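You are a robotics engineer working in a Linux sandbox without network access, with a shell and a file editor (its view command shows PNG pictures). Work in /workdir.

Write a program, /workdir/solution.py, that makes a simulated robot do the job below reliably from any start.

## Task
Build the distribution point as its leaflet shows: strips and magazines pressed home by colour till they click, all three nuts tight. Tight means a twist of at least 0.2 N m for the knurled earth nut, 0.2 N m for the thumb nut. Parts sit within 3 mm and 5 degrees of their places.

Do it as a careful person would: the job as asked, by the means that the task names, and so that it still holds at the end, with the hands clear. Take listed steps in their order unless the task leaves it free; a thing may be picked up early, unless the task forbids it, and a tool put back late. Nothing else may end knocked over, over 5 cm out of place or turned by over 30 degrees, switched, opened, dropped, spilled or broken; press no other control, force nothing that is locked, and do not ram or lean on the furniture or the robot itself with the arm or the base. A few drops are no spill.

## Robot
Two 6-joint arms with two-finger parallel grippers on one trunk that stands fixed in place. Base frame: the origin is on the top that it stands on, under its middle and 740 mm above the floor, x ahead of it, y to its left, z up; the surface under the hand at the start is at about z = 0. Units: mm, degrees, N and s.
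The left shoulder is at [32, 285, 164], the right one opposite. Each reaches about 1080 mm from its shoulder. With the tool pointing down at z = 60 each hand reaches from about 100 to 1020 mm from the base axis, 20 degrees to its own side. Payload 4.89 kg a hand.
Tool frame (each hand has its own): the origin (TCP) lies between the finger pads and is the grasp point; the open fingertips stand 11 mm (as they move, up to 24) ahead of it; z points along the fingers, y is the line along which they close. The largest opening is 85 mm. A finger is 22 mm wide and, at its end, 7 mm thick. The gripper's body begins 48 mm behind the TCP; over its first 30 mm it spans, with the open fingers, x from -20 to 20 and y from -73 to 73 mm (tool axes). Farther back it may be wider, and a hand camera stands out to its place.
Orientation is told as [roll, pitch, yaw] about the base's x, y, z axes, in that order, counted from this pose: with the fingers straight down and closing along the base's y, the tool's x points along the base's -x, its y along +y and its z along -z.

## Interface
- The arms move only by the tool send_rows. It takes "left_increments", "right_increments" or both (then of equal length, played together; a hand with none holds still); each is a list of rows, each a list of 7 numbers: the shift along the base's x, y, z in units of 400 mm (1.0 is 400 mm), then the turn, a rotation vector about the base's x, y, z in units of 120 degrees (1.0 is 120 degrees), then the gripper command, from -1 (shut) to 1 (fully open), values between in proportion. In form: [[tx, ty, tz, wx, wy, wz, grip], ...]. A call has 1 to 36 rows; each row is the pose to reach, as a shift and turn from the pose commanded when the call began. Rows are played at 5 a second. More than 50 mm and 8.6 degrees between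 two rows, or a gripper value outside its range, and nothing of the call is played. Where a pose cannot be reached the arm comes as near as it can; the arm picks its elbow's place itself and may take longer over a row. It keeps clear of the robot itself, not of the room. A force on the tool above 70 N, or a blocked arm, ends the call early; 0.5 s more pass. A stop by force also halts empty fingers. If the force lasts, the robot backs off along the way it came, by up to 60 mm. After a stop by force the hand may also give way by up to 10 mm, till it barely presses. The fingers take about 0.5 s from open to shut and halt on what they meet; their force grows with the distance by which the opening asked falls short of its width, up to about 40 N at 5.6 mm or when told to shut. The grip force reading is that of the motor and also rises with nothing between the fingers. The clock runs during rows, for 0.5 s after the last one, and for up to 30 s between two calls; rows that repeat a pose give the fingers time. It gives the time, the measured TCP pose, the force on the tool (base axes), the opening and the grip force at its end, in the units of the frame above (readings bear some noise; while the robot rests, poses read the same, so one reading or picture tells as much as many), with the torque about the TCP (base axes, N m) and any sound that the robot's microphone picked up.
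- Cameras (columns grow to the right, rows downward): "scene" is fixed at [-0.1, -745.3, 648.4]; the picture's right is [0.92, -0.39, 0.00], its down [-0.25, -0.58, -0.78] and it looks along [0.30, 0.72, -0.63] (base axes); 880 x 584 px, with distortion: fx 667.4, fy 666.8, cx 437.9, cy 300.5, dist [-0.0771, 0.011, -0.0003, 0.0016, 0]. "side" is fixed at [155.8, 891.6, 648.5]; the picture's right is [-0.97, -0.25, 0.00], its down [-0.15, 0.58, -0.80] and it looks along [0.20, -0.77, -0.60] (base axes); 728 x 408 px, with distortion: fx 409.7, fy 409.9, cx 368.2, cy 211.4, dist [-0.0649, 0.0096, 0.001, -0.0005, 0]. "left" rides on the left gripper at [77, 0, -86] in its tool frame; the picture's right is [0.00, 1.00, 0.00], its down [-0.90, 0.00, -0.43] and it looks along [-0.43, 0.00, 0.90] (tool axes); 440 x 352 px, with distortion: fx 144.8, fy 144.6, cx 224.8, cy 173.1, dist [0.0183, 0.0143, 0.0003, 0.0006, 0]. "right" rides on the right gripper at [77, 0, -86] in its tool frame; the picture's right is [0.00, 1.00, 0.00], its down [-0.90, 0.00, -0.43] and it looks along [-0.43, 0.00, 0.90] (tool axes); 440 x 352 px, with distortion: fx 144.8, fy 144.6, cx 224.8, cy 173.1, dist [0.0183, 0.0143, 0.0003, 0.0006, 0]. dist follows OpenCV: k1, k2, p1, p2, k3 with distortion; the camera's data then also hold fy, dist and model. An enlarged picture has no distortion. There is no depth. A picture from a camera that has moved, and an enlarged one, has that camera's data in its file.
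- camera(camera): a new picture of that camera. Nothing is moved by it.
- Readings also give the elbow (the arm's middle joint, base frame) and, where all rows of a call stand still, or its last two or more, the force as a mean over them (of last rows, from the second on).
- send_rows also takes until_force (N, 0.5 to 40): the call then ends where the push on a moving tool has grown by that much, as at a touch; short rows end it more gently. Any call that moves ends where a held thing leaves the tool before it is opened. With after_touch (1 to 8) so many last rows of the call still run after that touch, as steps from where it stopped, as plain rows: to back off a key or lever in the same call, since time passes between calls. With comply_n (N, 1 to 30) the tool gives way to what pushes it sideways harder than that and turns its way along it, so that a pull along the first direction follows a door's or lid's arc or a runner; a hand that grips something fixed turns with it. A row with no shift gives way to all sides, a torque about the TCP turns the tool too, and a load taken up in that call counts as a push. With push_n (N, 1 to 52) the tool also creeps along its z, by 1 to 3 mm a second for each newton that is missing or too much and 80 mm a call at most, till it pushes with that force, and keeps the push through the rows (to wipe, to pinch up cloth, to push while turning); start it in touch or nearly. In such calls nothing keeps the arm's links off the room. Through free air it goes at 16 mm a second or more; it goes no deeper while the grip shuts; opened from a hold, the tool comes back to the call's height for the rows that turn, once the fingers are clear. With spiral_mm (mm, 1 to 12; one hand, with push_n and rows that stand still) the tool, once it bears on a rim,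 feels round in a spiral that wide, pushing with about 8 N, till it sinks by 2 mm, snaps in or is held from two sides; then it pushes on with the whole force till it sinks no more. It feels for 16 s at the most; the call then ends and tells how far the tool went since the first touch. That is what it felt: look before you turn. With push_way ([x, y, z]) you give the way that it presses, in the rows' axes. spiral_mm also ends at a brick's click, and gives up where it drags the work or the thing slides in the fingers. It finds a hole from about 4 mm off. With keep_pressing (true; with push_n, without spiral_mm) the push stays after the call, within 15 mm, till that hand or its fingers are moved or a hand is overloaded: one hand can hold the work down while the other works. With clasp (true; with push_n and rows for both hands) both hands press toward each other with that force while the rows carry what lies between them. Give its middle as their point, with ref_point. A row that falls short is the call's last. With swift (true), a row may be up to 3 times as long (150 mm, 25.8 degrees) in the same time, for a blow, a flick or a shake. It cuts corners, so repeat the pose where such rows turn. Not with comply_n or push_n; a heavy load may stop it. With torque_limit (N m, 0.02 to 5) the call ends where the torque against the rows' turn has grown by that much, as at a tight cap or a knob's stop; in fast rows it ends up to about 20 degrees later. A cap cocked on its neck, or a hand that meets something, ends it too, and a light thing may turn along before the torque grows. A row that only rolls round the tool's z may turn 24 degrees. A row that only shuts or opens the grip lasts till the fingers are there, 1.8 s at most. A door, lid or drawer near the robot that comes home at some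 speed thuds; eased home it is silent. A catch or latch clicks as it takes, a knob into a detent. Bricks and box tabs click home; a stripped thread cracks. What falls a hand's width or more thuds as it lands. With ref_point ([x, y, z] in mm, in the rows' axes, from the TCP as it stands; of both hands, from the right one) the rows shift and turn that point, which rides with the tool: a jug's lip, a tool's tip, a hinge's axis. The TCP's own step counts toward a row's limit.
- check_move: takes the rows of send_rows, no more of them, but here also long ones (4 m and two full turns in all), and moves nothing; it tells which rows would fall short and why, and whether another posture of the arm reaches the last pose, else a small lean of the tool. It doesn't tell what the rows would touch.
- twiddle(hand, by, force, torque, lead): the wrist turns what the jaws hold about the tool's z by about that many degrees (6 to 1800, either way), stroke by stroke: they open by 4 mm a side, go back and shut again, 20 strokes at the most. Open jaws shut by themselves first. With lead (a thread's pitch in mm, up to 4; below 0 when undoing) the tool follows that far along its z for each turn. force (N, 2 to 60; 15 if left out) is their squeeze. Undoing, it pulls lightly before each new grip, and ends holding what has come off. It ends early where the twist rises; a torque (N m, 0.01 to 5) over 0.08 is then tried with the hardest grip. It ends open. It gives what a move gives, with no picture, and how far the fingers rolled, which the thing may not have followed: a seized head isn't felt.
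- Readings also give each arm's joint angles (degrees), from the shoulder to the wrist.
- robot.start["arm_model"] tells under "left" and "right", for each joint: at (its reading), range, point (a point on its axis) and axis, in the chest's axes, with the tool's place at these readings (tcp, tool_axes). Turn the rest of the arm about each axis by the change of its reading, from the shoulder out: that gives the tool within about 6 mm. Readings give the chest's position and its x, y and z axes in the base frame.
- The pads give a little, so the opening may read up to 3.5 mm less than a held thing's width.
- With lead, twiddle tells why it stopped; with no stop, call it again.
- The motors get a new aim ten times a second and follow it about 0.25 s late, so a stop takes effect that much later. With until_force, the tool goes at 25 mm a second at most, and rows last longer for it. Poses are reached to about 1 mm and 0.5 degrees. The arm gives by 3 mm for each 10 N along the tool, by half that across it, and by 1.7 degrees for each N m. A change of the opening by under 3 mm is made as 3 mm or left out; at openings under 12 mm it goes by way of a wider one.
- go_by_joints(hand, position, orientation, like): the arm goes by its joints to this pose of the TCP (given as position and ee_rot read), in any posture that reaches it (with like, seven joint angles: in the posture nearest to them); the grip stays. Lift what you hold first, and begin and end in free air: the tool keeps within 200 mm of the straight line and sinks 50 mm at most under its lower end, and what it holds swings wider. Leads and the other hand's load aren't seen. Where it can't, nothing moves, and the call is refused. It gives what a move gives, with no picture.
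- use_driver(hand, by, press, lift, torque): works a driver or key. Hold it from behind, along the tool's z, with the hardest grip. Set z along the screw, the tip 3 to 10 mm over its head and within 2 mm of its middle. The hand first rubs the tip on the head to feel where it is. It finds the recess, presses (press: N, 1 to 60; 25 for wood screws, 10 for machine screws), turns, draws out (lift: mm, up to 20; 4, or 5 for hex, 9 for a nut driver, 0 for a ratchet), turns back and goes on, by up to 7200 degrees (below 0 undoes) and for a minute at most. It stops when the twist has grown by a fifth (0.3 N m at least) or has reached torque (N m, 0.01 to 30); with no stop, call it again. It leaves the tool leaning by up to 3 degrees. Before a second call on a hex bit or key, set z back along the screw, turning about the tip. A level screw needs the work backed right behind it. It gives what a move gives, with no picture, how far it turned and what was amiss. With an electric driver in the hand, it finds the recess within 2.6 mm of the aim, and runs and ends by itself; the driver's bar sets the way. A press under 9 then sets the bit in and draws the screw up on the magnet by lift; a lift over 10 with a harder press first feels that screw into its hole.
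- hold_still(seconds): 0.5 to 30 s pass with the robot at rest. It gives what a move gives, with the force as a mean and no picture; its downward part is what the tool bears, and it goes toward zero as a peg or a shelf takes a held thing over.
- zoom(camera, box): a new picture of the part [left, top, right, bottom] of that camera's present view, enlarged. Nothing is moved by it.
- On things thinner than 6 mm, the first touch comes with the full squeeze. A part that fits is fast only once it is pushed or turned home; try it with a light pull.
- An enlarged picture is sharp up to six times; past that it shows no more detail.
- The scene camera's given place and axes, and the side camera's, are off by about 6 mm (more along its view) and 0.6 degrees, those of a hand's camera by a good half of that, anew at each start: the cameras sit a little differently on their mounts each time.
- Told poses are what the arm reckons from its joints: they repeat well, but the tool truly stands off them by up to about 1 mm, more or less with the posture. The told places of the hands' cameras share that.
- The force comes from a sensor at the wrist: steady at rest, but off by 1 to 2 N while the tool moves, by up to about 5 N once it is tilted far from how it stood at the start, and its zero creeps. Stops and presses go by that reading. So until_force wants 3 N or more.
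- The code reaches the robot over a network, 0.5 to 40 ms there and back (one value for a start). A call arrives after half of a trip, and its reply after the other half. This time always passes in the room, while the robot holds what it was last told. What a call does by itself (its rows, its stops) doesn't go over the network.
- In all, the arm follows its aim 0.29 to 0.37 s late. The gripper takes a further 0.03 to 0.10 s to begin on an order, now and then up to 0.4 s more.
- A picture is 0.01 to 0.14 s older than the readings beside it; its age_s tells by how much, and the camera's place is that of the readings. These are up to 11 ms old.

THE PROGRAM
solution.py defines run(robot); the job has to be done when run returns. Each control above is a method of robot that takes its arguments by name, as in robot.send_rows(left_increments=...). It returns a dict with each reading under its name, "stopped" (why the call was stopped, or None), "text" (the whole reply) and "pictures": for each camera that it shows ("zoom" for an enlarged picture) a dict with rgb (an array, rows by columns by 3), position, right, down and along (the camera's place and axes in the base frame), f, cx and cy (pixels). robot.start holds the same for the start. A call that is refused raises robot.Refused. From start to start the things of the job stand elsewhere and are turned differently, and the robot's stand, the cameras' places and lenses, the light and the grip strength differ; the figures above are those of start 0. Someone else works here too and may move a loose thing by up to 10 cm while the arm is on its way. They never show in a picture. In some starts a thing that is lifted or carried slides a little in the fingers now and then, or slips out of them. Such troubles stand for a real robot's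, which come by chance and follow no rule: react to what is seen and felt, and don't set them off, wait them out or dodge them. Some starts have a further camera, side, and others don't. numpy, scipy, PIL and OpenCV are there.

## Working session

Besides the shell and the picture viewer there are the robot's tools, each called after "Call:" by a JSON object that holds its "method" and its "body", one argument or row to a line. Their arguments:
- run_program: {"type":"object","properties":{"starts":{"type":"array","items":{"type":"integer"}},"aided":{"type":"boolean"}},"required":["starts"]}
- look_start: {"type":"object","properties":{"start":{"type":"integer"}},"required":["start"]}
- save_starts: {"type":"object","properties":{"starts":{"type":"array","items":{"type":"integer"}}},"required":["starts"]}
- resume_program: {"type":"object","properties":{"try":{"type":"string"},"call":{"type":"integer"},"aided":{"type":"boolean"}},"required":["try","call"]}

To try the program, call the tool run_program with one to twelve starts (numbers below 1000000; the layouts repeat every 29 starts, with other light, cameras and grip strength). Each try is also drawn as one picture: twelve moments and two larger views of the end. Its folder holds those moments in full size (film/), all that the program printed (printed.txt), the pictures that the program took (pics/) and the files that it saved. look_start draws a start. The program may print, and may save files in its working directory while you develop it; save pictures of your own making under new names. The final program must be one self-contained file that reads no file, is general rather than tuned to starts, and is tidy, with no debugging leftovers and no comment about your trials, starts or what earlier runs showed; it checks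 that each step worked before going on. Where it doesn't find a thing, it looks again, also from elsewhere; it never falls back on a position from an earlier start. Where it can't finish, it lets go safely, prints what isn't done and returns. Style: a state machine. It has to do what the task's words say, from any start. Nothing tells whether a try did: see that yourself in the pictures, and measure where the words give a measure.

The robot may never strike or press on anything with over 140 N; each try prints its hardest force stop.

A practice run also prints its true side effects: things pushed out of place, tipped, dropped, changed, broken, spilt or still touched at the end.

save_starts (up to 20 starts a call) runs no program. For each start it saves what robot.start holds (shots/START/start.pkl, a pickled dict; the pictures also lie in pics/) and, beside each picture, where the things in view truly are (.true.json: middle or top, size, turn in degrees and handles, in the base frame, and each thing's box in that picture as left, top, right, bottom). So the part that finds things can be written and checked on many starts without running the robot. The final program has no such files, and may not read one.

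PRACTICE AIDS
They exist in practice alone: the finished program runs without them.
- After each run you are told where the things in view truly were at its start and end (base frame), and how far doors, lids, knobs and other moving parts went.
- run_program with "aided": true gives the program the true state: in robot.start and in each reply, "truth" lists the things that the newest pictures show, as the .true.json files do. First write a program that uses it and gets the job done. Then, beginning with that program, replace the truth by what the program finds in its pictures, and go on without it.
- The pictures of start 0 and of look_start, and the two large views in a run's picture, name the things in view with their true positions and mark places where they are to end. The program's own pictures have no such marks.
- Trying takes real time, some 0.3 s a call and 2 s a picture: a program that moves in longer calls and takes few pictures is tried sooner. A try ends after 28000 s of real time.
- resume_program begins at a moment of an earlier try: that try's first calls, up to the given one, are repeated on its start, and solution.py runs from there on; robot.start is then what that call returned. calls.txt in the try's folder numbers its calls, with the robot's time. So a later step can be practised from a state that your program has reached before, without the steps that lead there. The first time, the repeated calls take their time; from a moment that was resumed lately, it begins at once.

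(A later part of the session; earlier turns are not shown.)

```bash
cd /workdir/dev; python3 sl.py 019_start1 112 175 all | cut -c1-420
```

```text
#112 R {right: 2r [-0.2,-0.5,0.9,0.3,-0.3,-0.7,-0],until_force: 6.0} -> t115.9; p[474.2,-54.8,29.3]; r[0,-0.2,59]; F[0.1,0.4,0]; M[03,01,0.01]; w41.6; ff0.1;
#113 R {right: 1r [0,0,0,0,0,0,-1]} -> t116.9; p[474.2,-54.7,29.3]; r[0,-0.2,59]; mF[-0.23,0.5,0.01]; M[04,03,0.01]; w25.3; ff35.9;
#114 R {right: 5r [0,0,70,0,0,0,-1]} -> t118.5; p[473.9,-54.7,99.4]; r[0,-0.2,59]; F[0.2,0.4,-0.8]; M[05,0.01,0.01]; w25.3; ff35.7;
see 115_74 hold earth nut q=0.84 like=0.94 d=[-0.7 0.2 -1.0 0.5 6.0 -0] at=[473.3 -56.7 73.3] yaw=-1.1 up=[0 -0.1 1] px=4.4 cpu=0.3
STATE carry earth nut right t=118 call=115 way=(60,0,0,0,16) hold=[-0.7 0.2 -1.0 0.5 6.0 -0]
#116 R check_move {right: 20r [-220.5,127.3,48,5.9,3.3,115.1,-1]} -> every row is in reach
#117 R {right: 21r [-220.5,127.3,48,5.9,3.3,115.1,-1]} -> t124.0; p[254,72.7,147.1]; r[0.4,-5.9,174.2]; F[0,0.6,-0.2]; M[07,0,0.02]; w25.3; ff35.8;
see 118_75 lying case q=0.83 like=0.73 d=[0.4 -0.8 -0.4 0 0 0] at=[312.1 66.0 0.9] yaw=-95.8 up=[0 0 1] px=0.7 cpu=0.6
see 119_76 hold earth nut q=0.85 like=0.95 d=[0.4 -0.1 0.8 -0.1 -3.4 0] at=[252.1 72.6 120.1] yaw=114.1 up=[0 0.1 1] px=4.3 cpu=0.4
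STATE line_up earth nut right t=124 call=119 way=(60,0,0,0,16) hold=[-0.2 0.1 -0.3 0.3 2.5 -0]
#120 R {right: 4r [-1.3,-0.5,-30.1,-0.2,-3.4,-0,-1]} -> t126.5; p[252.7,71.7,117.2]; r[0.1,-2.4,174.3]; F[0.2,0.4,0]; M[05,0.01,0.02]; w25.3; ff35.8;
#121 R {right: 4r [0,0,-30.1,0,0,0,-1]} -> t127.9; p[252.7,71.9,87.4]; r[0.1,-2.4,174.3]; F[-0.1,0.5,-0.1]; M[06,03,0]; w25.3; ff35.9;
see 122_77 hold earth nut q=0.78 like=0.84 d=[-0.3 0.2 -0.5 0.5 2.3 -0] at=[253.3 71.9 60.3] yaw=114.2 up=[0 0 1] px=4.3 cpu=0.4
see 122_78 line_up earth nut q=0.78 like=0.00 d=[0 0 0 0 0.1 0] at=[252.5 71.9 59.8] yaw=114.2 up=[0 0 1] px=4.3 cpu=0.0
see 123_79 both earth nut q=0.71 like=0.00 d=[0.1 0 0 0 -0.1 0] at=[252.6 71.9 59.9] yaw=114.2 up=[0 0 1] px=4.7 cpu=0.0
see 123_80 both case q=0.97 like=0.00 d=[0.3 -0.1 0.3 -0.2 -0.1 -0] at=[311.9 65.7 1] yaw=-95.8 up=[0 0 1] px=4.0 cpu=0.1
#124 R {right: 2r [-0.1,-0.1,0.3,-0.1,0.3,-0,-1]} -> t129.6; p[252.8,71.9,87.3]; r[0.2,-2.9,174.2]; F[0,0.3,0]; M[02,02,0.01]; w25.3; ff35.7;
STATE press earth nut right t=130 call=124 way=(60,0,0,0,16) hold=[-0.2 0.1 -0.3 0.3 2.5 -0]
#125 R {right: 12r [0,0,-31.1,0,0,0,-1],until_force: 6.0} -> t131.8; p[253.2,71.4,69.4]; r[0.2,-2.8,174.2]; F[0.5,0.5,1.6]; M[02,08,0.02]; w25.3; ff35.5;  STOP 8 (right hand): FORCE;
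sink 6.0 -> height 6.52 side [0.6 -0.4]
height 6.52
STATE tighten earth nut right t=132 call=125 way=(60,0,0,0,16) hold=[-0.2 0.1 -0.3 0.3 2.5 -0]
#126 R twiddle {hand: right,by: 720,force: 15,torque: 0.3,lead: 1.0} -> t174.0; p[252.5,69.8,67.1]; r[-0.3,2.7,-5.7]; mF[0.16,0.29,0.01]; M[0,0.02,0.01]; w38.4; ff0.1;  fingers rolled: 720.0; strokes: 5
#127 R {right: 28r [-0.1,1.7,0,4.2,-0.1,164.8,-0.1]} -> t180.2; p[252.2,71.6,67.2]; r[0.2,-0.2,159.1]; F[0.4,0.1,-0.1]; M[01,0.04,01]; w38.4; ff0.1;
#128 R {right: 4r [-0,0.2,0,0.4,-0,15,-0.1]} -> t181.6; p[252.2,71.6,67.1]; r[0.2,-0.2,174.1]; F[0.7,0.4,-0.1]; M[05,0.08,0]; w38.4; ff0.0;
#129 R twiddle {hand: right,by: 720,force: 15,torque: 0.3,lead: 1.0} -> t222.9; p[251.2,70.9,65.1]; r[0.6,0.2,-5.6]; mF[0.4,0.35,-0.18]; M[03,0.05,0.01]; w38.4; ff0.1;  fingers rolled: 720.0; strokes: 5
#130 R {right: 28r [1.1,0.7,0,0.5,-1,164.8,-0.1]} -> t229.1; p[252.2,71.8,65.1]; r[0.2,-0.2,158.9]; F[0.5,0.3,-0.2]; M[04,0.07,01]; w38.4; ff0.0;
#131 R {right: 4r [0.1,0.1,0,0,-0.1,15,-0.1]} -> t230.5; p[252.2,71.7,65]; r[-0.3,-0.3,174]; F[0.4,0.5,0.1]; M[06,0.04,0]; w38.4; ff0.1;
#132 R twiddle {hand: right,by: 720,force: 15,torque: 0.3,lead: 1.0} -> t271.5; p[251.1,71.2,62.3]; r[0.4,-0.3,-6.3]; mF[0.44,0.46,0.04]; M[07,0.04,01]; w38.4; ff0.1;  fingers rolled: 720.0; strokes: 5
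#133 R {right: 28r [1.2,0.5,0,0.2,0.7,-164.5,-0.1]} -> t276.3; p[253.3,70,62.8]; r[-0.2,0.1,-121.6]; F[0.5,0.2,0.5]; M[02,0.07,02]; w38.4; ff0.0;  right hand out of reach,approached as far as the arm can: row 21 (row 21: joint 6 at its end (1 is at the shoulder); short by 2.0 mm and 7.0 degrees)
TROUBLE in tighten: the right arm did not get through: it fell short
STATE recover earth nut right t=276 call=133 way=(60,0,0,0,16)
#134 R hold_still {seconds: 0.5} -> t277.3; p[253.3,70.1,62.6]; r[-0.2,0.1,-121.5]; mF[0.44,0.21,0.5]; M[03,0.06,02]; w38.4; ff0.0;
#135 R {right: 13r [0.1,-0.1,35,0,0,0,-0.1],until_force: 12.0} -> t280.6; p[253.2,69.7,97.5]; r[-0.2,0.1,-121.5]; F[0.4,0.2,0]; M[02,0.06,01]; w38.4; ff0.0;
#136 R {right: 4r [0.1,-0.1,35,0,0,0,-0.1]} -> t282.0; p[253.2,69.9,132.7]; r[-0.2,0.1,-121.5]; F[0.5,0.2,-0.3]; M[02,0.06,02]; w38.4; ff0.0;
STATE check earth nut right t=282 call=136 way=(60,0,0,0,16)
see 137_81 lying case q=0.84 like=0.77 d=[0.8 -1.2 0.2 0.1 -0.1 0.4] at=[310.7 64.9 1.2] yaw=-95.5 up=[0 0 1] px=0.8 cpu=0.6
see 138_82 seated earth nut q=0.76 like=0.80 d=[0 0 -0.8 -2.7 5.9 1] at=[250.7 71.5 34.5] yaw=-94.6 up=[-0.1 0 1] px=4.0 cpu=0.1
TROUBLE in check: it sits 1.1 mm and 6.5 degrees off its seat
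STATE recover earth nut right t=282 call=138 way=(60,0,0,0,16)
#139 R hold_still {seconds: 0.5} -> t283.8; p[253.2,69.9,132.6]; r[-0.2,0.1,-121.5]; mF[0.46,0.09,-0.17]; M[0.01,0.09,02]; w38.4; ff0.0;
STATE approach earth nut right t=284 call=139 way=(60,0,0,0,16)
#140 R check_move {right: 19r [154.2,-569.4,309.4,-0.1,-0.2,86.5,-0.1]} -> every row is in reach
#141 R {right: 20r [154.2,-569.4,309.4,-0.1,-0.2,86.5,-0.1]} -> t288.6; p[407.2,-499.4,442]; r[-0.1,-0.1,-35]; F[0.6,0.6,-0.2]; M[07,0.08,02]; w38.4; ff0.1;
#142 L check_move {left: 20r [-153.4,-439,-311.1,0.8,7.7,-129.3,1]} -> every row is in reach
#143 L {left: 21r [-153.4,-439,-311.1,0.8,7.7,-129.3,-0]} -> t293.5; p[254.3,61.1,132.1]; r[-2.6,5.8,-94.7]; F[-0.6,-0.1,0.1]; M[0,-0.1,0]; w41.6; ff0.0;
see 144_83 lying earth nut q=0.75 like=0.76 d=[0.7 0.8 -1.2 0 0 0.7] at=[251.5 70.7 33.3] yaw=-93.9 up=[-0.1 0 1] px=4.3 cpu=0.2
STATE grip earth nut left t=294 call=144 way=(0,0,0,0,16)
#145 L {left: 4r [0.4,2.9,-28.5,0,0.1,0.9,-0]} -> t295.1; p[254.7,64.6,103.1]; r[-2.8,6,-93.7]; F[-0.3,-0.4,0.3]; M[0.04,06,01]; w41.6; ff0.1;
#146 L {left: 15r [-1.7,4.4,-41.7,0,0,0,-0],until_force: 6.0} -> t298.7; p[253.4,68.4,61.8]; r[-2.7,6,-93.7]; F[-0.8,-0.2,0.2]; M[0.05,-0.12,03]; w41.6; ff0.1;
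see 147_84 lying earth nut q=0.77 like=0.80 d=[-0.4 0 1.2 0.1 -0.2 -11.4] at=[251.6 71.1 34.5] yaw=-105.3 up=[-0.1 0 1] px=6.4 cpu=0.1
#148 L {left: 2r [-0.9,0.3,1.2,-0.4,-0.1,-11.5,-0],until_force: 6.0} -> t299.9; p[251.9,68.5,62.6]; r[-2.7,5.5,-105.2]; F[-0.6,0,0.1]; M[01,-0.11,01]; w41.6; ff0.1;
#149 L {left: 1r [0,0,0,0,0,0,-1]} -> t301.5; p[251.8,68.6,62.8]; r[-2.6,5.5,-105.2]; mF[-0.66,0.2,0.36]; M[04,-0.1,0.01]; w26.0; ff35.6;
STATE press earth nut left t=302 call=149 way=(0,0,0,0,16) hold=[0 0 0 0 0 0]
#150 L {left: 3r [0,0,-5.2,0,0,0,-1],until_force: 6.0} -> t302.5; p[251.8,68.6,62.8]; r[-2.5,5.5,-105.1]; F[-1,0.3,0.9]; M[04,-0.19,0.02]; w26.0; ff35.3;  STOP 2 (left hand): FORCE;
sink 6.0 -> height -0.49 side [0.8 -2.1]
height -0.49
STATE tighten earth nut left t=302 call=150 way=(0,0,0,0,16) hold=[0 0 0 0 0 0]
#151 L twiddle {hand: left,by: 720,force: 15,torque: 0.3,lead: 1.0} -> t316.0; p[251,69.1,63.7]; r[-4.5,2,-150.7]; mF[-0.31,06,0.04]; M[0,02,01]; w39.6; ff0.0;  fingers rolled: 29.0; strokes: 2; stopped: the twist at the wrist rose to the torque asked for
#152 L {left: 13r [0.3,-3,34.9,0,0,0,-0.1],until_force: 12.0} -> t319.2; p[251.2,66.4,98.7]; r[-4.5,2,-150.7]; F[-0.4,0.1,0]; M[01,07,03]; w39.6; ff0.0;
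#153 L {left: 4r [0.3,-3,34.9,0,0,0,-0.1]} -> t320.6; p[251.6,63.1,133.6]; r[-4.5,2,-150.7]; F[-0.2,-0.2,-0.1]; M[0.04,06,02]; w39.6; ff0.1;
height 70.15
STATE check earth nut left t=321 call=153 way=(0,0,0,0,16)
see 154_85 lying case q=0.86 like=0.75 d=[-0.1 -0.3 -0.4 0.1 0 -0.2] at=[310.5 65.1 0.8] yaw=-95.7 up=[0 0 1] px=0.9 cpu=0.5
see 155_86 seated earth nut q=0.79 like=0.78 d=[0.6 -0.5 -2.0 0.8 -4.5 0.2] at=[250.2 69.9 32.7] yaw=-95.5 up=[0.1 0 1] px=3.9 cpu=0.1
TROUBLE in check: it sits 2.4 mm and 4.6 degrees off its seat
STATE recover earth nut left t=321 call=155 way=(0,0,0,0,16)
#156 R hold_still {seconds: 0.5} -> t322.4; p[407.5,-499.2,442]; r[-0.2,-0.1,-35.1]; mF[0.59,0.66,06]; M[08,0.09,01]; w38.4; ff0.0;
STATE approach earth nut left t=322 call=156 way=(0,0,0,0,16)
#157 L check_move {left: 13r [-2.1,14.7,-3.1,-7.6,-1,85.2,-0.1]} -> every row is in reach
#158 L {left: 14r [-2.1,14.7,-3.1,-7.6,-1,85.2,-0]} -> t326.0; p[250,77.8,130.4]; r[-1.4,-4.1,-65.2]; F[-0.3,-0.2,0.7]; M[0.02,04,01]; w42.8; ff0.1;
see 159_87 lying earth nut q=0.74 like=0.81 d=[1.0 1.5 1.0 0 0.2 5.9] at=[251.7 68.8 33.7] yaw=-89.6 up=[0.1 0 1] px=3.9 cpu=0.1
STATE grip earth nut left t=326 call=159 way=(30,0,0,0,16)
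#160 L {left: 4r [1,-3.1,-26.2,-0.1,0,5.8,-0]} -> t327.6; p[250.7,74.4,104.1]; r[-1.6,-4.6,-59.8]; F[0,-0.1,0.6]; M[0.03,0.02,03]; w42.8; ff0.0;
#161 L {left: 15r [0.6,-3.2,-41.9,0,0,0,-0],until_force: 6.0} -> t331.2; p[251.4,71.9,62.3]; r[-1.6,-4.6,-59.8]; F[0.1,-0.2,0.4]; M[0.02,01,01]; w42.8; ff0.1;
see 162_88 lying earth nut q=0.77 like=0.77 d=[-0.5 0.4 0 -0.1 0.3 17.8] at=[252.3 69.4 33.7] yaw=-71.7 up=[0.1 0 1] px=5.7 cpu=0.1
#163 L {left: 2r [0.3,-0.3,-0.1,0.6,0.2,18.3,-0],until_force: 6.0} -> t332.4; p[251.3,71.2,62.5]; r[-1.1,-3.7,-41.3]; F[-0.2,-0.2,0.6]; M[0.04,02,02]; w42.8; ff0.1;
#164 L {left: 1r [0,0,0,0,0,0,-1]} -> t333.4; p[251.4,71.3,62.6]; r[-0.9,-3.7,-41.3]; mF[0.07,0.28,0.88]; M[0.23,-0.26,06]; w26.0; ff35.5;
STATE press earth nut left t=333 call=164 way=(30,0,0,0,16) hold=[0 0 0 0 0 -0]
#165 L {left: 3r [0,0,-5,0,0,0,-1],until_force: 6.0} -> t334.4; p[251.4,71.3,62.5]; r[-0.9,-3.7,-41.3]; F[-0.7,0.3,1.5]; M[08,0.05,0.09]; w26.0; ff35.8;  STOP 2 (left hand): FORCE;
sink 6.0 -> height -0.28 side [0.6 0.3]
height -0.28
STATE tighten earth nut left t=334 call=165 way=(30,0,0,0,16) hold=[0 0 0 0 0 -0]
#166 L twiddle {hand: left,by: 720,force: 15,torque: 0.3,lead: 1.0} -> t346.8; p[251.2,71.1,62.4]; r[0.5,-4,-67.7]; mF[-0.22,-0.24,0.32]; M[0.04,03,01]; w39.6; ff0.0;  fingers rolled: 19.0; strokes: 2; stopped: the twist at the wrist rose to the torque asked for
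#167 L {left: 13r [-1.2,2.1,34.9,0,0,0,-0.1],until_force: 12.0} -> t350.1; p[249.6,72.8,97.3]; r[0.5,-4,-67.7]; F[-0.2,0,0.1]; M[01,04,03]; w39.6; ff0.0;
#168 L {left: 4r [-1.2,2.1,34.9,0,0,0,-0.1]} -> t351.5; p[249,75.1,132.1]; r[0.5,-4,-67.7]; F[-0.2,-0.2,0.3]; M[0.03,03,0]; w39.6; ff0.0;
height 69.45
STATE check earth nut left t=352 call=168 way=(30,0,0,0,16)
see 169_89 lying case q=0.82 like=0.73 d=[0.8 0.3 0.1 0 0 -0.1] at=[310.7 64.3 0.9] yaw=-95.8 up=[0 0 1] px=0.8 cpu=0.6
see 170_90 seated earth nut q=0.77 like=0.80 d=[-2.1 -1.1 3.9 -0.5 -0.8 -0] at=[250.1 72.3 38.8] yaw=-95.8 up=[0 0 1] px=4.0 cpu=0.1
TROUBLE in check: it sits 4.6 mm and 1.0 degrees off its seat
STATE give_up earth nut left t=352 call=170 way=(30,0,0,0,16)
STATE recover earth nut left t=352 call=170 way=(30,0,0,0,16)
#171 R hold_still {seconds: 0.5} -> t353.3; p[407.5,-499.2,442]; r[-0.2,-0.1,-35.1]; mF[0.53,0.76,-0.13]; M[08,0.07,01]; w38.4; ff0.1;
STATE finish earth nut left t=353 call=171 way=(30,0,0,0,16)
#172 L check_move {left: 17r [158.5,424.4,309.9,0.7,4.6,102.6,-0.1]} -> every row is in reach
#173 L {left: 18r [158.5,424.4,309.9,0.7,4.6,102.6,-0.1]} -> t357.5; p[406.7,499.7,442]; r[0,-0.2,35.3]; F[0,-0.7,-0.2]; M[0.12,01,0]; w39.6; ff0.1;
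```

```bash
cd /workdir/runs; ls 019_start1/ov | tail -45 | tr '\n' ' '; ls 019_start0/ov | tail -50 | tr '\n' ' '
```

```text
0051_46.jpg 0053_47.jpg 0053_48.jpg 0053_49.jpg 0054_50.jpg 0057_51.jpg 0060_52.jpg 0064_53.jpg 0073_54.jpg 0079_55.jpg 0082_56.jpg 0086_57.jpg 0086_58.jpg 0089_59.jpg 0090_60.jpg 0090_61.jpg 0093_62.jpg 0093_63.jpg 0094_64.jpg 0094_65.jpg 0096_66.jpg 0096_67.jpg 0097_68.jpg 0097_69.jpg 0104_70.jpg 0105_71.jpg 0108_72.jpg 0111_73.jpg 0115_74.jpg 0118_75.jpg 0119_76.jpg 0122_77.jpg 0122_78.jpg 0123_79.jpg 0123_80.jpg 0137_81.jpg 0138_82.jpg 0144_83.jpg 0147_84.jpg 0154_85.jpg 0155_86.jpg 0159_87.jpg 0162_88.jpg 0169_89.jpg 0170_90.jpg 0498_241.jpg 0498_242.jpg 0505_243.jpg 0506_244.jpg 0509_245.jpg 0512_246.jpg 0516_247.jpg 0516_248.jpg 0519_249.jpg 0520_250.jpg 0524_251.jpg 0525_252.jpg 0528_253.jpg 0529_254.jpg 0532_255.jpg 0533_256.jpg 0536_257.jpg 0537_258.jpg 0540_259.jpg 0540_260.jpg 0541_261.jpg 0541_262.jpg 0543_263.jpg 0544_264.jpg 0544_265.jpg 0546_266.jpg 0547_267.jpg 0547_268.jpg 0549_269.jpg 0550_270.jpg 0550_271.jpg 0556_272.jpg 0557_273.jpg 0560_274.jpg 0561_275.jpg 0561_276.jpg 0564_277.jpg 0565_278.jpg 0565_279.jpg 0567_280.jpg 0568_281.jpg 0568_282.jpg 0570_283.jpg 0570_284.jpg 0571_285.jpg 0571_286.jpg 0573_287.jpg 0573_288.jpg 0574_289.jpg 0574_290.jpg 
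```

```bash
cd /workdir/dev; cat > ovm.py <<'E'
# ovm.py run cols k1 k2 ...  (overlay numbers k) -> pics/m.png
import sys,glob,cv2,numpy as np
fs=[glob.glob(f'/workdir/runs/{sys.argv[1]}/ov/*_{k}.jpg')[0] for k in sys.argv[3:]]; c=int(sys.argv[2])
M=np.zeros(((len(fs)+c-1)//c*352,c*440,3),np.uint8)
for i,f in enumerate(fs):
    im=cv2.imread(f)[:352,:440]; M[i//c*352:i//c*352+im.shape[0],i%c*440:i%c*440+im.shape[1]]=im
cv2.imwrite('/workdir/pics/m.png',M)
E
python3 ovm.py 019_start1 4 72 73 74 79 80 82 87 90; cp ../pics/m.png ../pics/m1.png;  python3 ovm.py 019_start0 4 243 244 245 246 248 250 252 254 256 258 261 262; python3 sl.py 019_start0 480 560 | cut -c1-250
```

```text
see 483_232 lying cover q=0.88 like=0.96 d=[1.1 -1.2 0.9 -0.1 -0.2 -0] at=[279.2 391.1 0.6] yaw=147.3 up=[0 0 1] px=0.9 cpu=0.6
STATE grip cover right t=781 call=483 way=(0,0,0,0,16)
see 486_233 lying cover q=0.84 like=0.88 d=[-0.2 -0.1 0.1 0 -0.1 -0] at=[279.4 391.1 0.7] yaw=147.3 up=[0 0 1] px=0.8 cpu=0.6
see 490_234 hold cover q=0.88 like=0.90 d=[0.3 -0.1 0.2 0.1 -0.3 0.2] at=[279.2 390.9 25.6] yaw=147.5 up=[0 0 1] px=0.8 cpu=0.7
see 490_235 grip cover q=0.85 like=0.00 d=[0.3 -0.1 0.1 0.1 -0.3 0.2] at=[279.2 390.9 25.7] yaw=147.5 up=[0 0 1] px=0.8 cpu=0.1
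STATE carry cover right t=791 call=490 way=(0,0,0,0,16) hold=[0.3 -0.1 0.1 0.1 -0.3 0.2]
see 493_236 lying case q=0.90 like=0.93 d=[-0.5 0.1 1.3 0 0 0.1] at=[278.0 114.5 1.2] yaw=-89.3 up=[0 0 1] px=1.0 cpu=0.8
see 494_237 hold cover q=0.85 like=0.79 d=[0.1 -0.1 0 0 -0.1 -0] at=[278.0 114.0 120] yaw=90.5 up=[0 0 1] px=0.8 cpu=0.8
see 494_238 carry cover q=0.91 like=0.00 d=[0.1 0 0 0 -0.1 -0] at=[278.0 114.0 120] yaw=90.5 up=[0 0 1] px=0.8 cpu=0.1
STATE line_up cover right t=798 call=494 way=(0,0,0,0,16) hold=[0.4 -0.2 0.1 0 -0.3 0.1]
see 497_239 hold cover q=0.81 like=0.82 d=[-0.2 -0.2 0.2 -0.1 0.2 -0] at=[278.0 114.3 60.5] yaw=90.5 up=[0 0 1] px=0.8 cpu=0.8
see 497_240 line_up cover q=0.81 like=0.00 d=[-0.1 -0.1 0.1 0 0.1 -0] at=[277.9 114.3 60.6] yaw=90.5 up=[0 0 1] px=0.8 cpu=0.1
see 498_241 both cover q=0.80 like=0.00 d=[-0.1 0 0 0 0.1 -0] at=[277.9 114.3 60.7] yaw=90.5 up=[0 0 1] px=0.8 cpu=0.1
see 498_242 both case q=0.79 like=0.00 d=[0.2 0 -0.3 0 -0.1 -0.1] at=[278.0 114.2 0.9] yaw=-89.4 up=[0 0 1] px=0.6 cpu=0.1
STATE press cover right t=805 call=499 way=(0,0,0,0,16) hold=[0.2 -0.3 0.2 0 -0.2 0.1]
sink 6.0 -> height -0.64 side [-0.2 0.6]
sink 10 -> height -0.74 side [-0.2 0.8]
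height -0.74
STATE release cover right t=810 call=501 way=(0,0,0,0,16) hold=[0.2 -0.3 0.2 0 -0.2 0.1]
STATE check cover right t=816 call=504 way=(0,0,0,0,16)
see 505_243 lying case q=0.76 like=0.87 d=[0.1 -0.4 0.7 0.1 0.1 -0.3] at=[277.7 114.2 1.6] yaw=-89.7 up=[0 0 1] px=1.0 cpu=0.8
see 506_244 seated cover q=0.80 like=0.79 d=[-1.3 0.4 -1.1 -0.1 0.1 0.7] at=[277.9 115.6 32.5] yaw=-88.9 up=[0 0 1] px=0.9 cpu=0.5
STATE approach first thumb nut right t=816 call=506 way=None
see 509_245 lying first thumb nut q=0.75 like=0.92 d=[-1.3 -0.4 1.4 0 0 -1.6] at=[444.9 138.9 1.2] yaw=12.0 up=[0 0 1] px=3.9 cpu=0.1
STATE grip first thumb nut right t=822 call=509 way=(60,0,0,0,16)
see 512_246 lying first thumb nut q=0.79 like=0.90 d=[-0.1 -0.2 0.5 0.1 0.2 -0.2] at=[444.8 138.7 1.7] yaw=11.9 up=[0 0 1] px=5.7 cpu=0.1
see 516_247 hold first thumb nut q=0.85 like=0.95 d=[-0.8 -0.1 0.6 -0.2 1.6 0] at=[444.1 138.6 71.2] yaw=12.0 up=[0 0 1] px=4.2 cpu=0.4
see 516_248 grip first thumb nut q=0.66 like=0.00 d=[-0.2 0 0.1 0 0.5 0] at=[444.1 138.5 71.7] yaw=12.0 up=[0 0 1] px=4.3 cpu=0.0
STATE carry first thumb nut right t=831 call=516 way=(60,0,0,0,16) hold=[-0.2 0 0.1 0 0.5 0]
see 519_249 lying case q=0.80 like=0.77 d=[-0.4 0.7 -0.5 0 0.1 0.2] at=[278.4 114.6 1.1] yaw=-89.4 up=[0 0 1] px=1.0 cpu=0.7
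see 520_250 hold first thumb nut q=0.49 like=0.20 d=[-0.2 0 -0.6 0 2.2 -0] at=[278.8 26.0 121.6] yaw=30.2 up=[0 0 1] px=4.3 cpu=0.5
TROUBLE in carry: the first thumb nut is not seen in the fingers
STATE recover first thumb nut right t=835 call=520 way=(60,0,0,0,16) hold=[-0.2 0 0.1 0 0.5 0]
STATE carry first thumb nut right t=837 call=521 way=(60,0,0,0,16) hold=[-0.2 0 0.1 0 0.5 0]
see 524_251 lying case q=0.85 like=0.87 d=[0.1 0.3 -0.4 0 0 0.1] at=[278.6 114.6 0.7] yaw=-89.3 up=[0 0 1] px=0.9 cpu=0.7
see 525_252 hold first thumb nut q=0.83 like=0.93 d=[-9.1 -0.5 12.7 -0.6 -3.9 -0] at=[284.5 37.2 108.9] yaw=0.8 up=[0 0.1 1] px=3.8 cpu=0.5
STATE carry first thumb nut right t=840 call=525 way=(60,0,0,0,16) hold=[-9.3 -0.4 12.7 -0.5 -3.3 -0]
see 528_253 lying case q=0.83 like=0.86 d=[-0.1 0.1 0 0 0 -0.1] at=[278.7 114.6 0.6] yaw=-89.4 up=[0 0 1] px=0.9 cpu=0.7
see 529_254 hold first thumb nut q=0.80 like=0.86 d=[-1.7 -0.4 9.8 -0.1 -9.0 0] at=[283.4 33.5 112.8] yaw=0.2 up=[0.1 0.1 1] px=4.0 cpu=0.6
STATE carry first thumb nut right t=842 call=529 way=(60,0,0,0,16) hold=[-12.9 -0.9 21.0 -0.6 -12.3 -0]
see 532_255 lying case q=0.87 like=0.88 d=[0.1 0 0 0 0 -0] at=[278.7 114.5 0.6] yaw=-89.4 up=[0 0 1] px=0.8 cpu=0.7
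see 533_256 hold first thumb nut q=0.85 like=0.92 d=[2.2 0.4 -15.8 -0.2 12.2 -0] at=[274.9 19.0 135.9] yaw=-0.2 up=[-0.1 -0.2 1] px=4.7 cpu=0.5
STATE carry first thumb nut right t=846 call=533 way=(60,0,0,0,16) hold=[-6.0 -0.3 7.5 -0.8 0 0]
see 536_257 lying case q=0.82 like=0.85 d=[0 -0.1 0 0 0 0.1] at=[278.6 114.5 0.6] yaw=-89.3 up=[0 0 1] px=0.9 cpu=0.6
see 537_258 hold first thumb nut q=0.80 like=0.90 d=[-2.1 0 5.3 -0.2 -4.2 -0] at=[281.2 31.3 115.4] yaw=0.4 up=[0 0.1 1] px=4.1 cpu=0.4
STATE line_up first thumb nut right t=849 call=537 way=(60,0,0,0,16) hold=[-8.6 -0.3 12.3 -1.0 -4.3 -0]
see 540_259 hold first thumb nut q=0.80 like=0.91 d=[0.6 0.3 -1.6 0.5 1.1 0] at=[279.3 25.9 114.3] yaw=1.1 up=[0 0 1] px=4.3 cpu=0.5
see 540_260 line_up first thumb nut q=0.71 like=0.00 d=[0.1 -0.1 -0.1 0 0 0] at=[279.9 26.8 112.9] yaw=1.1 up=[0 0 1] px=4.2 cpu=0.0
see 541_261 both first thumb nut q=0.76 like=0.00 d=[-0.1 -0.1 0 0 0.1 0] at=[280 26.8 112.9] yaw=1.1 up=[0 0 1] px=4.2 cpu=0.0
see 541_262 both case q=0.81 like=0.00 d=[-0.3 -0.1 0.3 -0.1 0 0.1] at=[278.3 114.7 0.8] yaw=-89.3 up=[0 0 1] px=2.3 cpu=0.1
see 543_263 hold first thumb nut q=0.83 like=0.90 d=[-1.4 -0.2 3.2 0.1 -1.5 0] at=[280.7 29.3 110.8] yaw=0.6 up=[0 0 1] px=4.1 cpu=0.5
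see 544_264 both first thumb nut q=0.69 like=0.00 d=[0.2 0.1 -0.1 0 -0.1 -0] at=[280.6 29.2 111] yaw=0.6 up=[0 0 1] px=4.1 cpu=0.0
see 544_265 both case q=0.75 like=0.00 d=[0 0.1 0.2 0 0 0.1] at=[278.2 114.7 1] yaw=-89.2 up=[0 0 1] px=2.3 cpu=0.1
see 546_266 hold first thumb nut q=0.81 like=0.87 d=[2.7 0.5 -9.4 0.1 6.5 -0] at=[275.3 21.9 122.7] yaw=0.4 up=[-0.1 -0.1 1] px=4.5 cpu=0.5
see 547_267 both first thumb nut q=0.78 like=0.00 d=[0.2 0 -0.1 0 0 0] at=[275.2 21.8 122.7] yaw=0.4 up=[-0.1 -0.1 1] px=4.5 cpu=0.0
see 547_268 both case q=0.85 like=0.00 d=[0.1 -0.1 0.1 0 0 -0] at=[278.3 114.5 1] yaw=-89.3 up=[0 0 1] px=2.3 cpu=0.1
see 549_269 hold first thumb nut q=0.84 like=0.93 d=[-1.2 0 2.8 -0.3 -2.3 -0] at=[280.8 29.8 111.8] yaw=1.1 up=[0 0 1] px=4.2 cpu=0.5
see 550_270 both first thumb nut q=0.72 like=0.00 d=[0.3 -0.1 -0.2 0 0.1 0] at=[280.8 29.4 112] yaw=1.1 up=[0 0 1] px=4.1 cpu=0.0
see 550_271 both case q=0.79 like=0.00 d=[0 -0.1 0.2 0 0 0.1] at=[277.9 114.4 1.4] yaw=-89.2 up=[0 0 1] px=2.2 cpu=0.1
TROUBLE in line_up: it could not be lined up
STATE recover first thumb nut right t=860 call=551 way=(60,0,0,0,16) hold=[-6.7 -0.3 8.9 -1.1 -1.5 0]
STATE carry first thumb nut right t=865 call=553 way=(60,0,0,0,16) hold=[-6.7 -0.3 8.9 -1.1 -1.5 0]
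see 556_272 lying case q=0.85 like=0.95 d=[0.4 0.7 -0.7 0.2 -0.2 -0.3] at=[278.8 113.8 0.9] yaw=-89.4 up=[0 0 1] px=0.8 cpu=0.7
see 557_273 hold first thumb nut q=0.83 like=0.92 d=[5.2 0.2 -9.6 0 4.6 -0] at=[273.0 23.0 129.8] yaw=-29.2 up=[0 -0.1 1] px=4.6 cpu=0.5
STATE carry first thumb nut right t=867 call=557 way=(60,0,0,0,16) hold=[-0.7 -0.1 -0.1 -1.1 3.1 0.1]
see 560_274 lying case q=0.88 like=0.92 d=[0.1 0 0.2 0 0 0.1] at=[278.8 113.7 1.3] yaw=-89.4 up=[0 0 1] px=0.8 cpu=0.7
```

View /workdir/pics/m1.png

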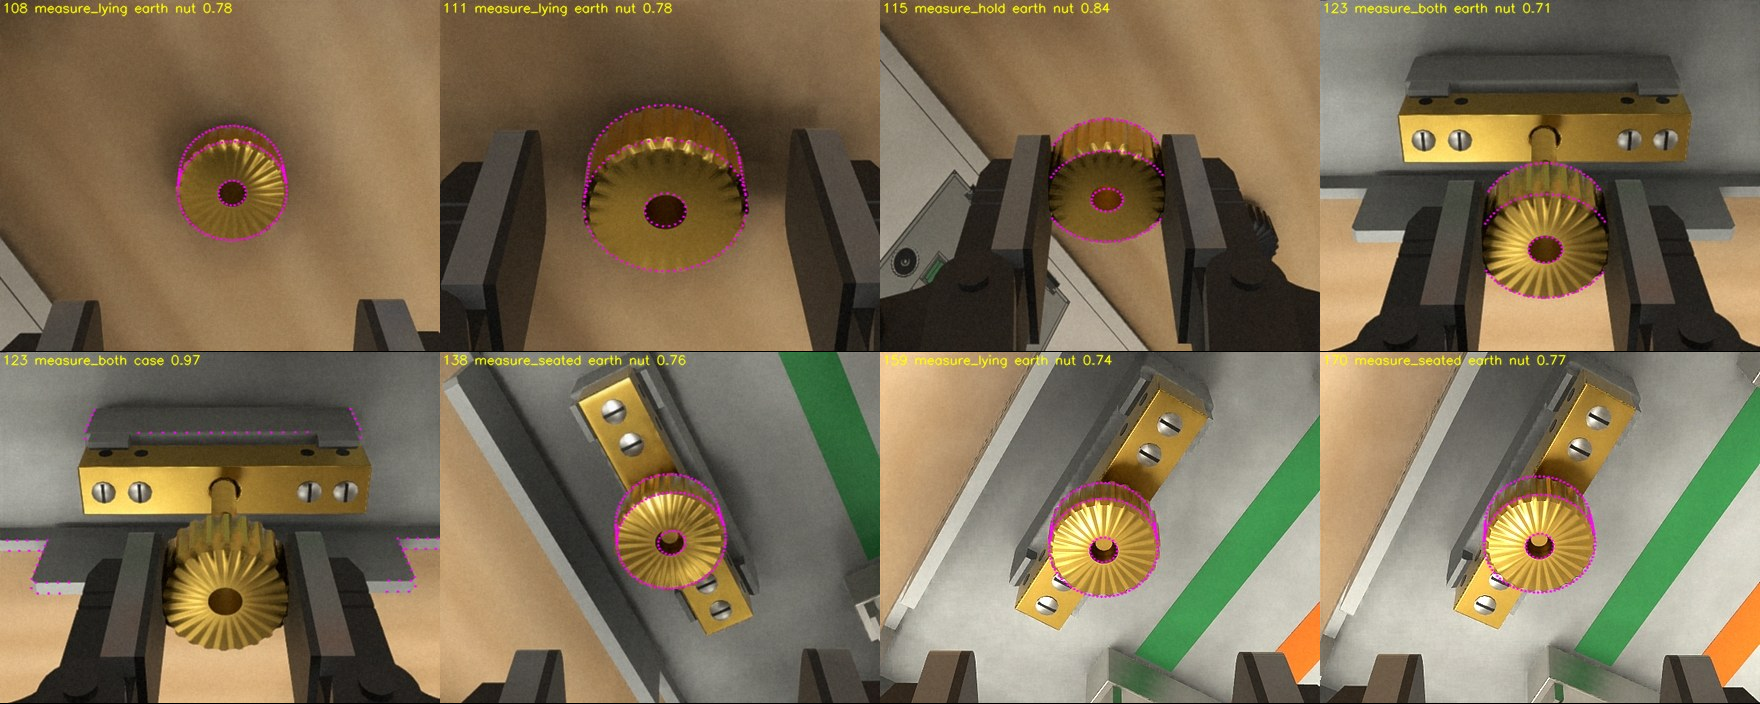

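View /workdir/pics/m.png

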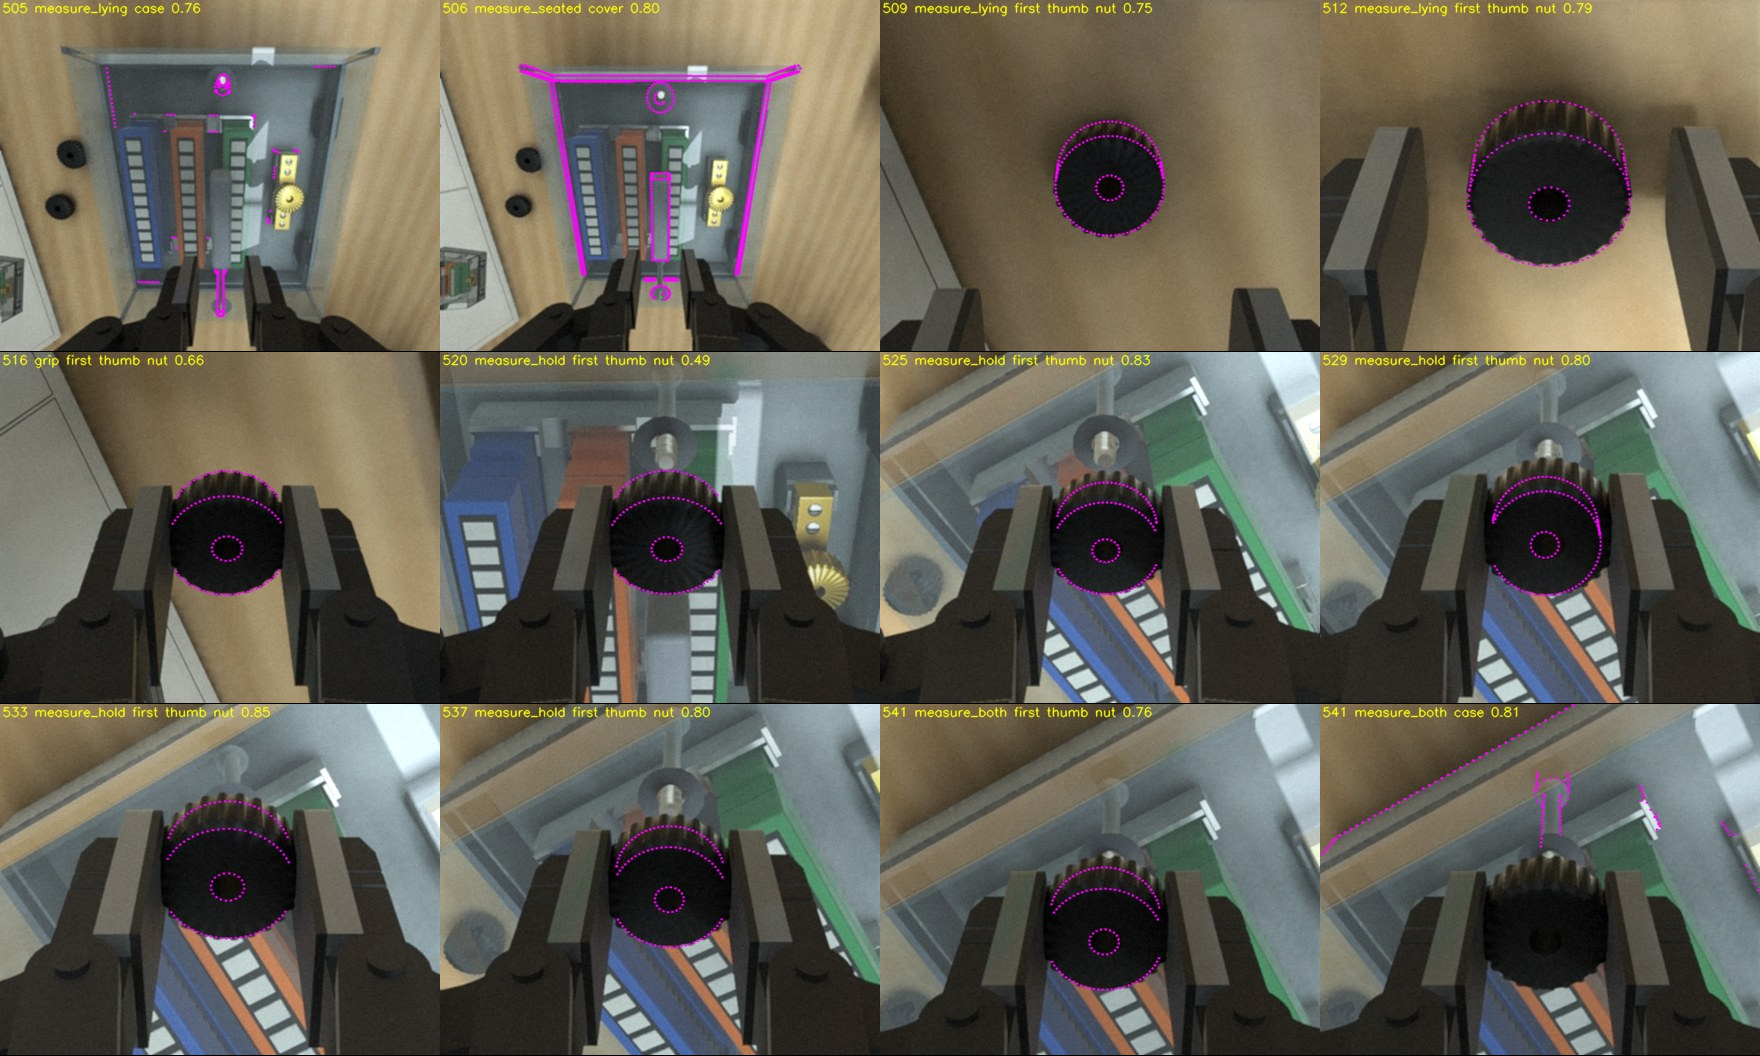

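```bash
cd /workdir; ls dev runs; wc -l dev/[a-g]_*.py
```

```text
dev:
a_geom.py
b_things.py
base.py
build.py
c_vision.py
cal0.pkl
cal1.pkl
calR.pkl
colours.pkl
d_arm.py
dv.py
e_room.py
f_eyes.py
g_job.py
lib.py
m1.py
m10.py
m2.py
m3.py
m4.py
m5.py
m6.py
m7.py
m8.py
m9.py
meas.py
mkexp.sh
mont.py
mounts.pkl
ovm.py
p1.py
p2.py
p3.py
p4.py
p5.py
q1.py
q2.py
q3.py
q4.py
q5.py
rows1.pkl
rows11.pkl
sl.py
t1.py
x1.py
x2.py
x3.py
x4.py
x5.py
x6.py
x7.py
x8.py
x_common.py
x_dev.py
x_run.py

runs:
003_start0
004_start0
005_start0
006_start0
007_start0
008_start0
009_start0
010_start0
011_start0
012_start0
013_start0
014_start0
015_start1
015_start11
015_start13
015_start15
015_start18
015_start2
015_start22
015_start26
015_start3
015_start4
015_start7
015_start8
016_start0
017_start0
018_start0
018_start1
018_start10
018_start2
019_start0
019_start1
019_start10
019_start2
  220 dev/a_geom.py
  161 dev/b_things.py
  246 dev/c_vision.py
  236 dev/d_arm.py
  321 dev/e_room.py
  175 dev/f_eyes.py
  341 dev/g_job.py
 1700 total
```

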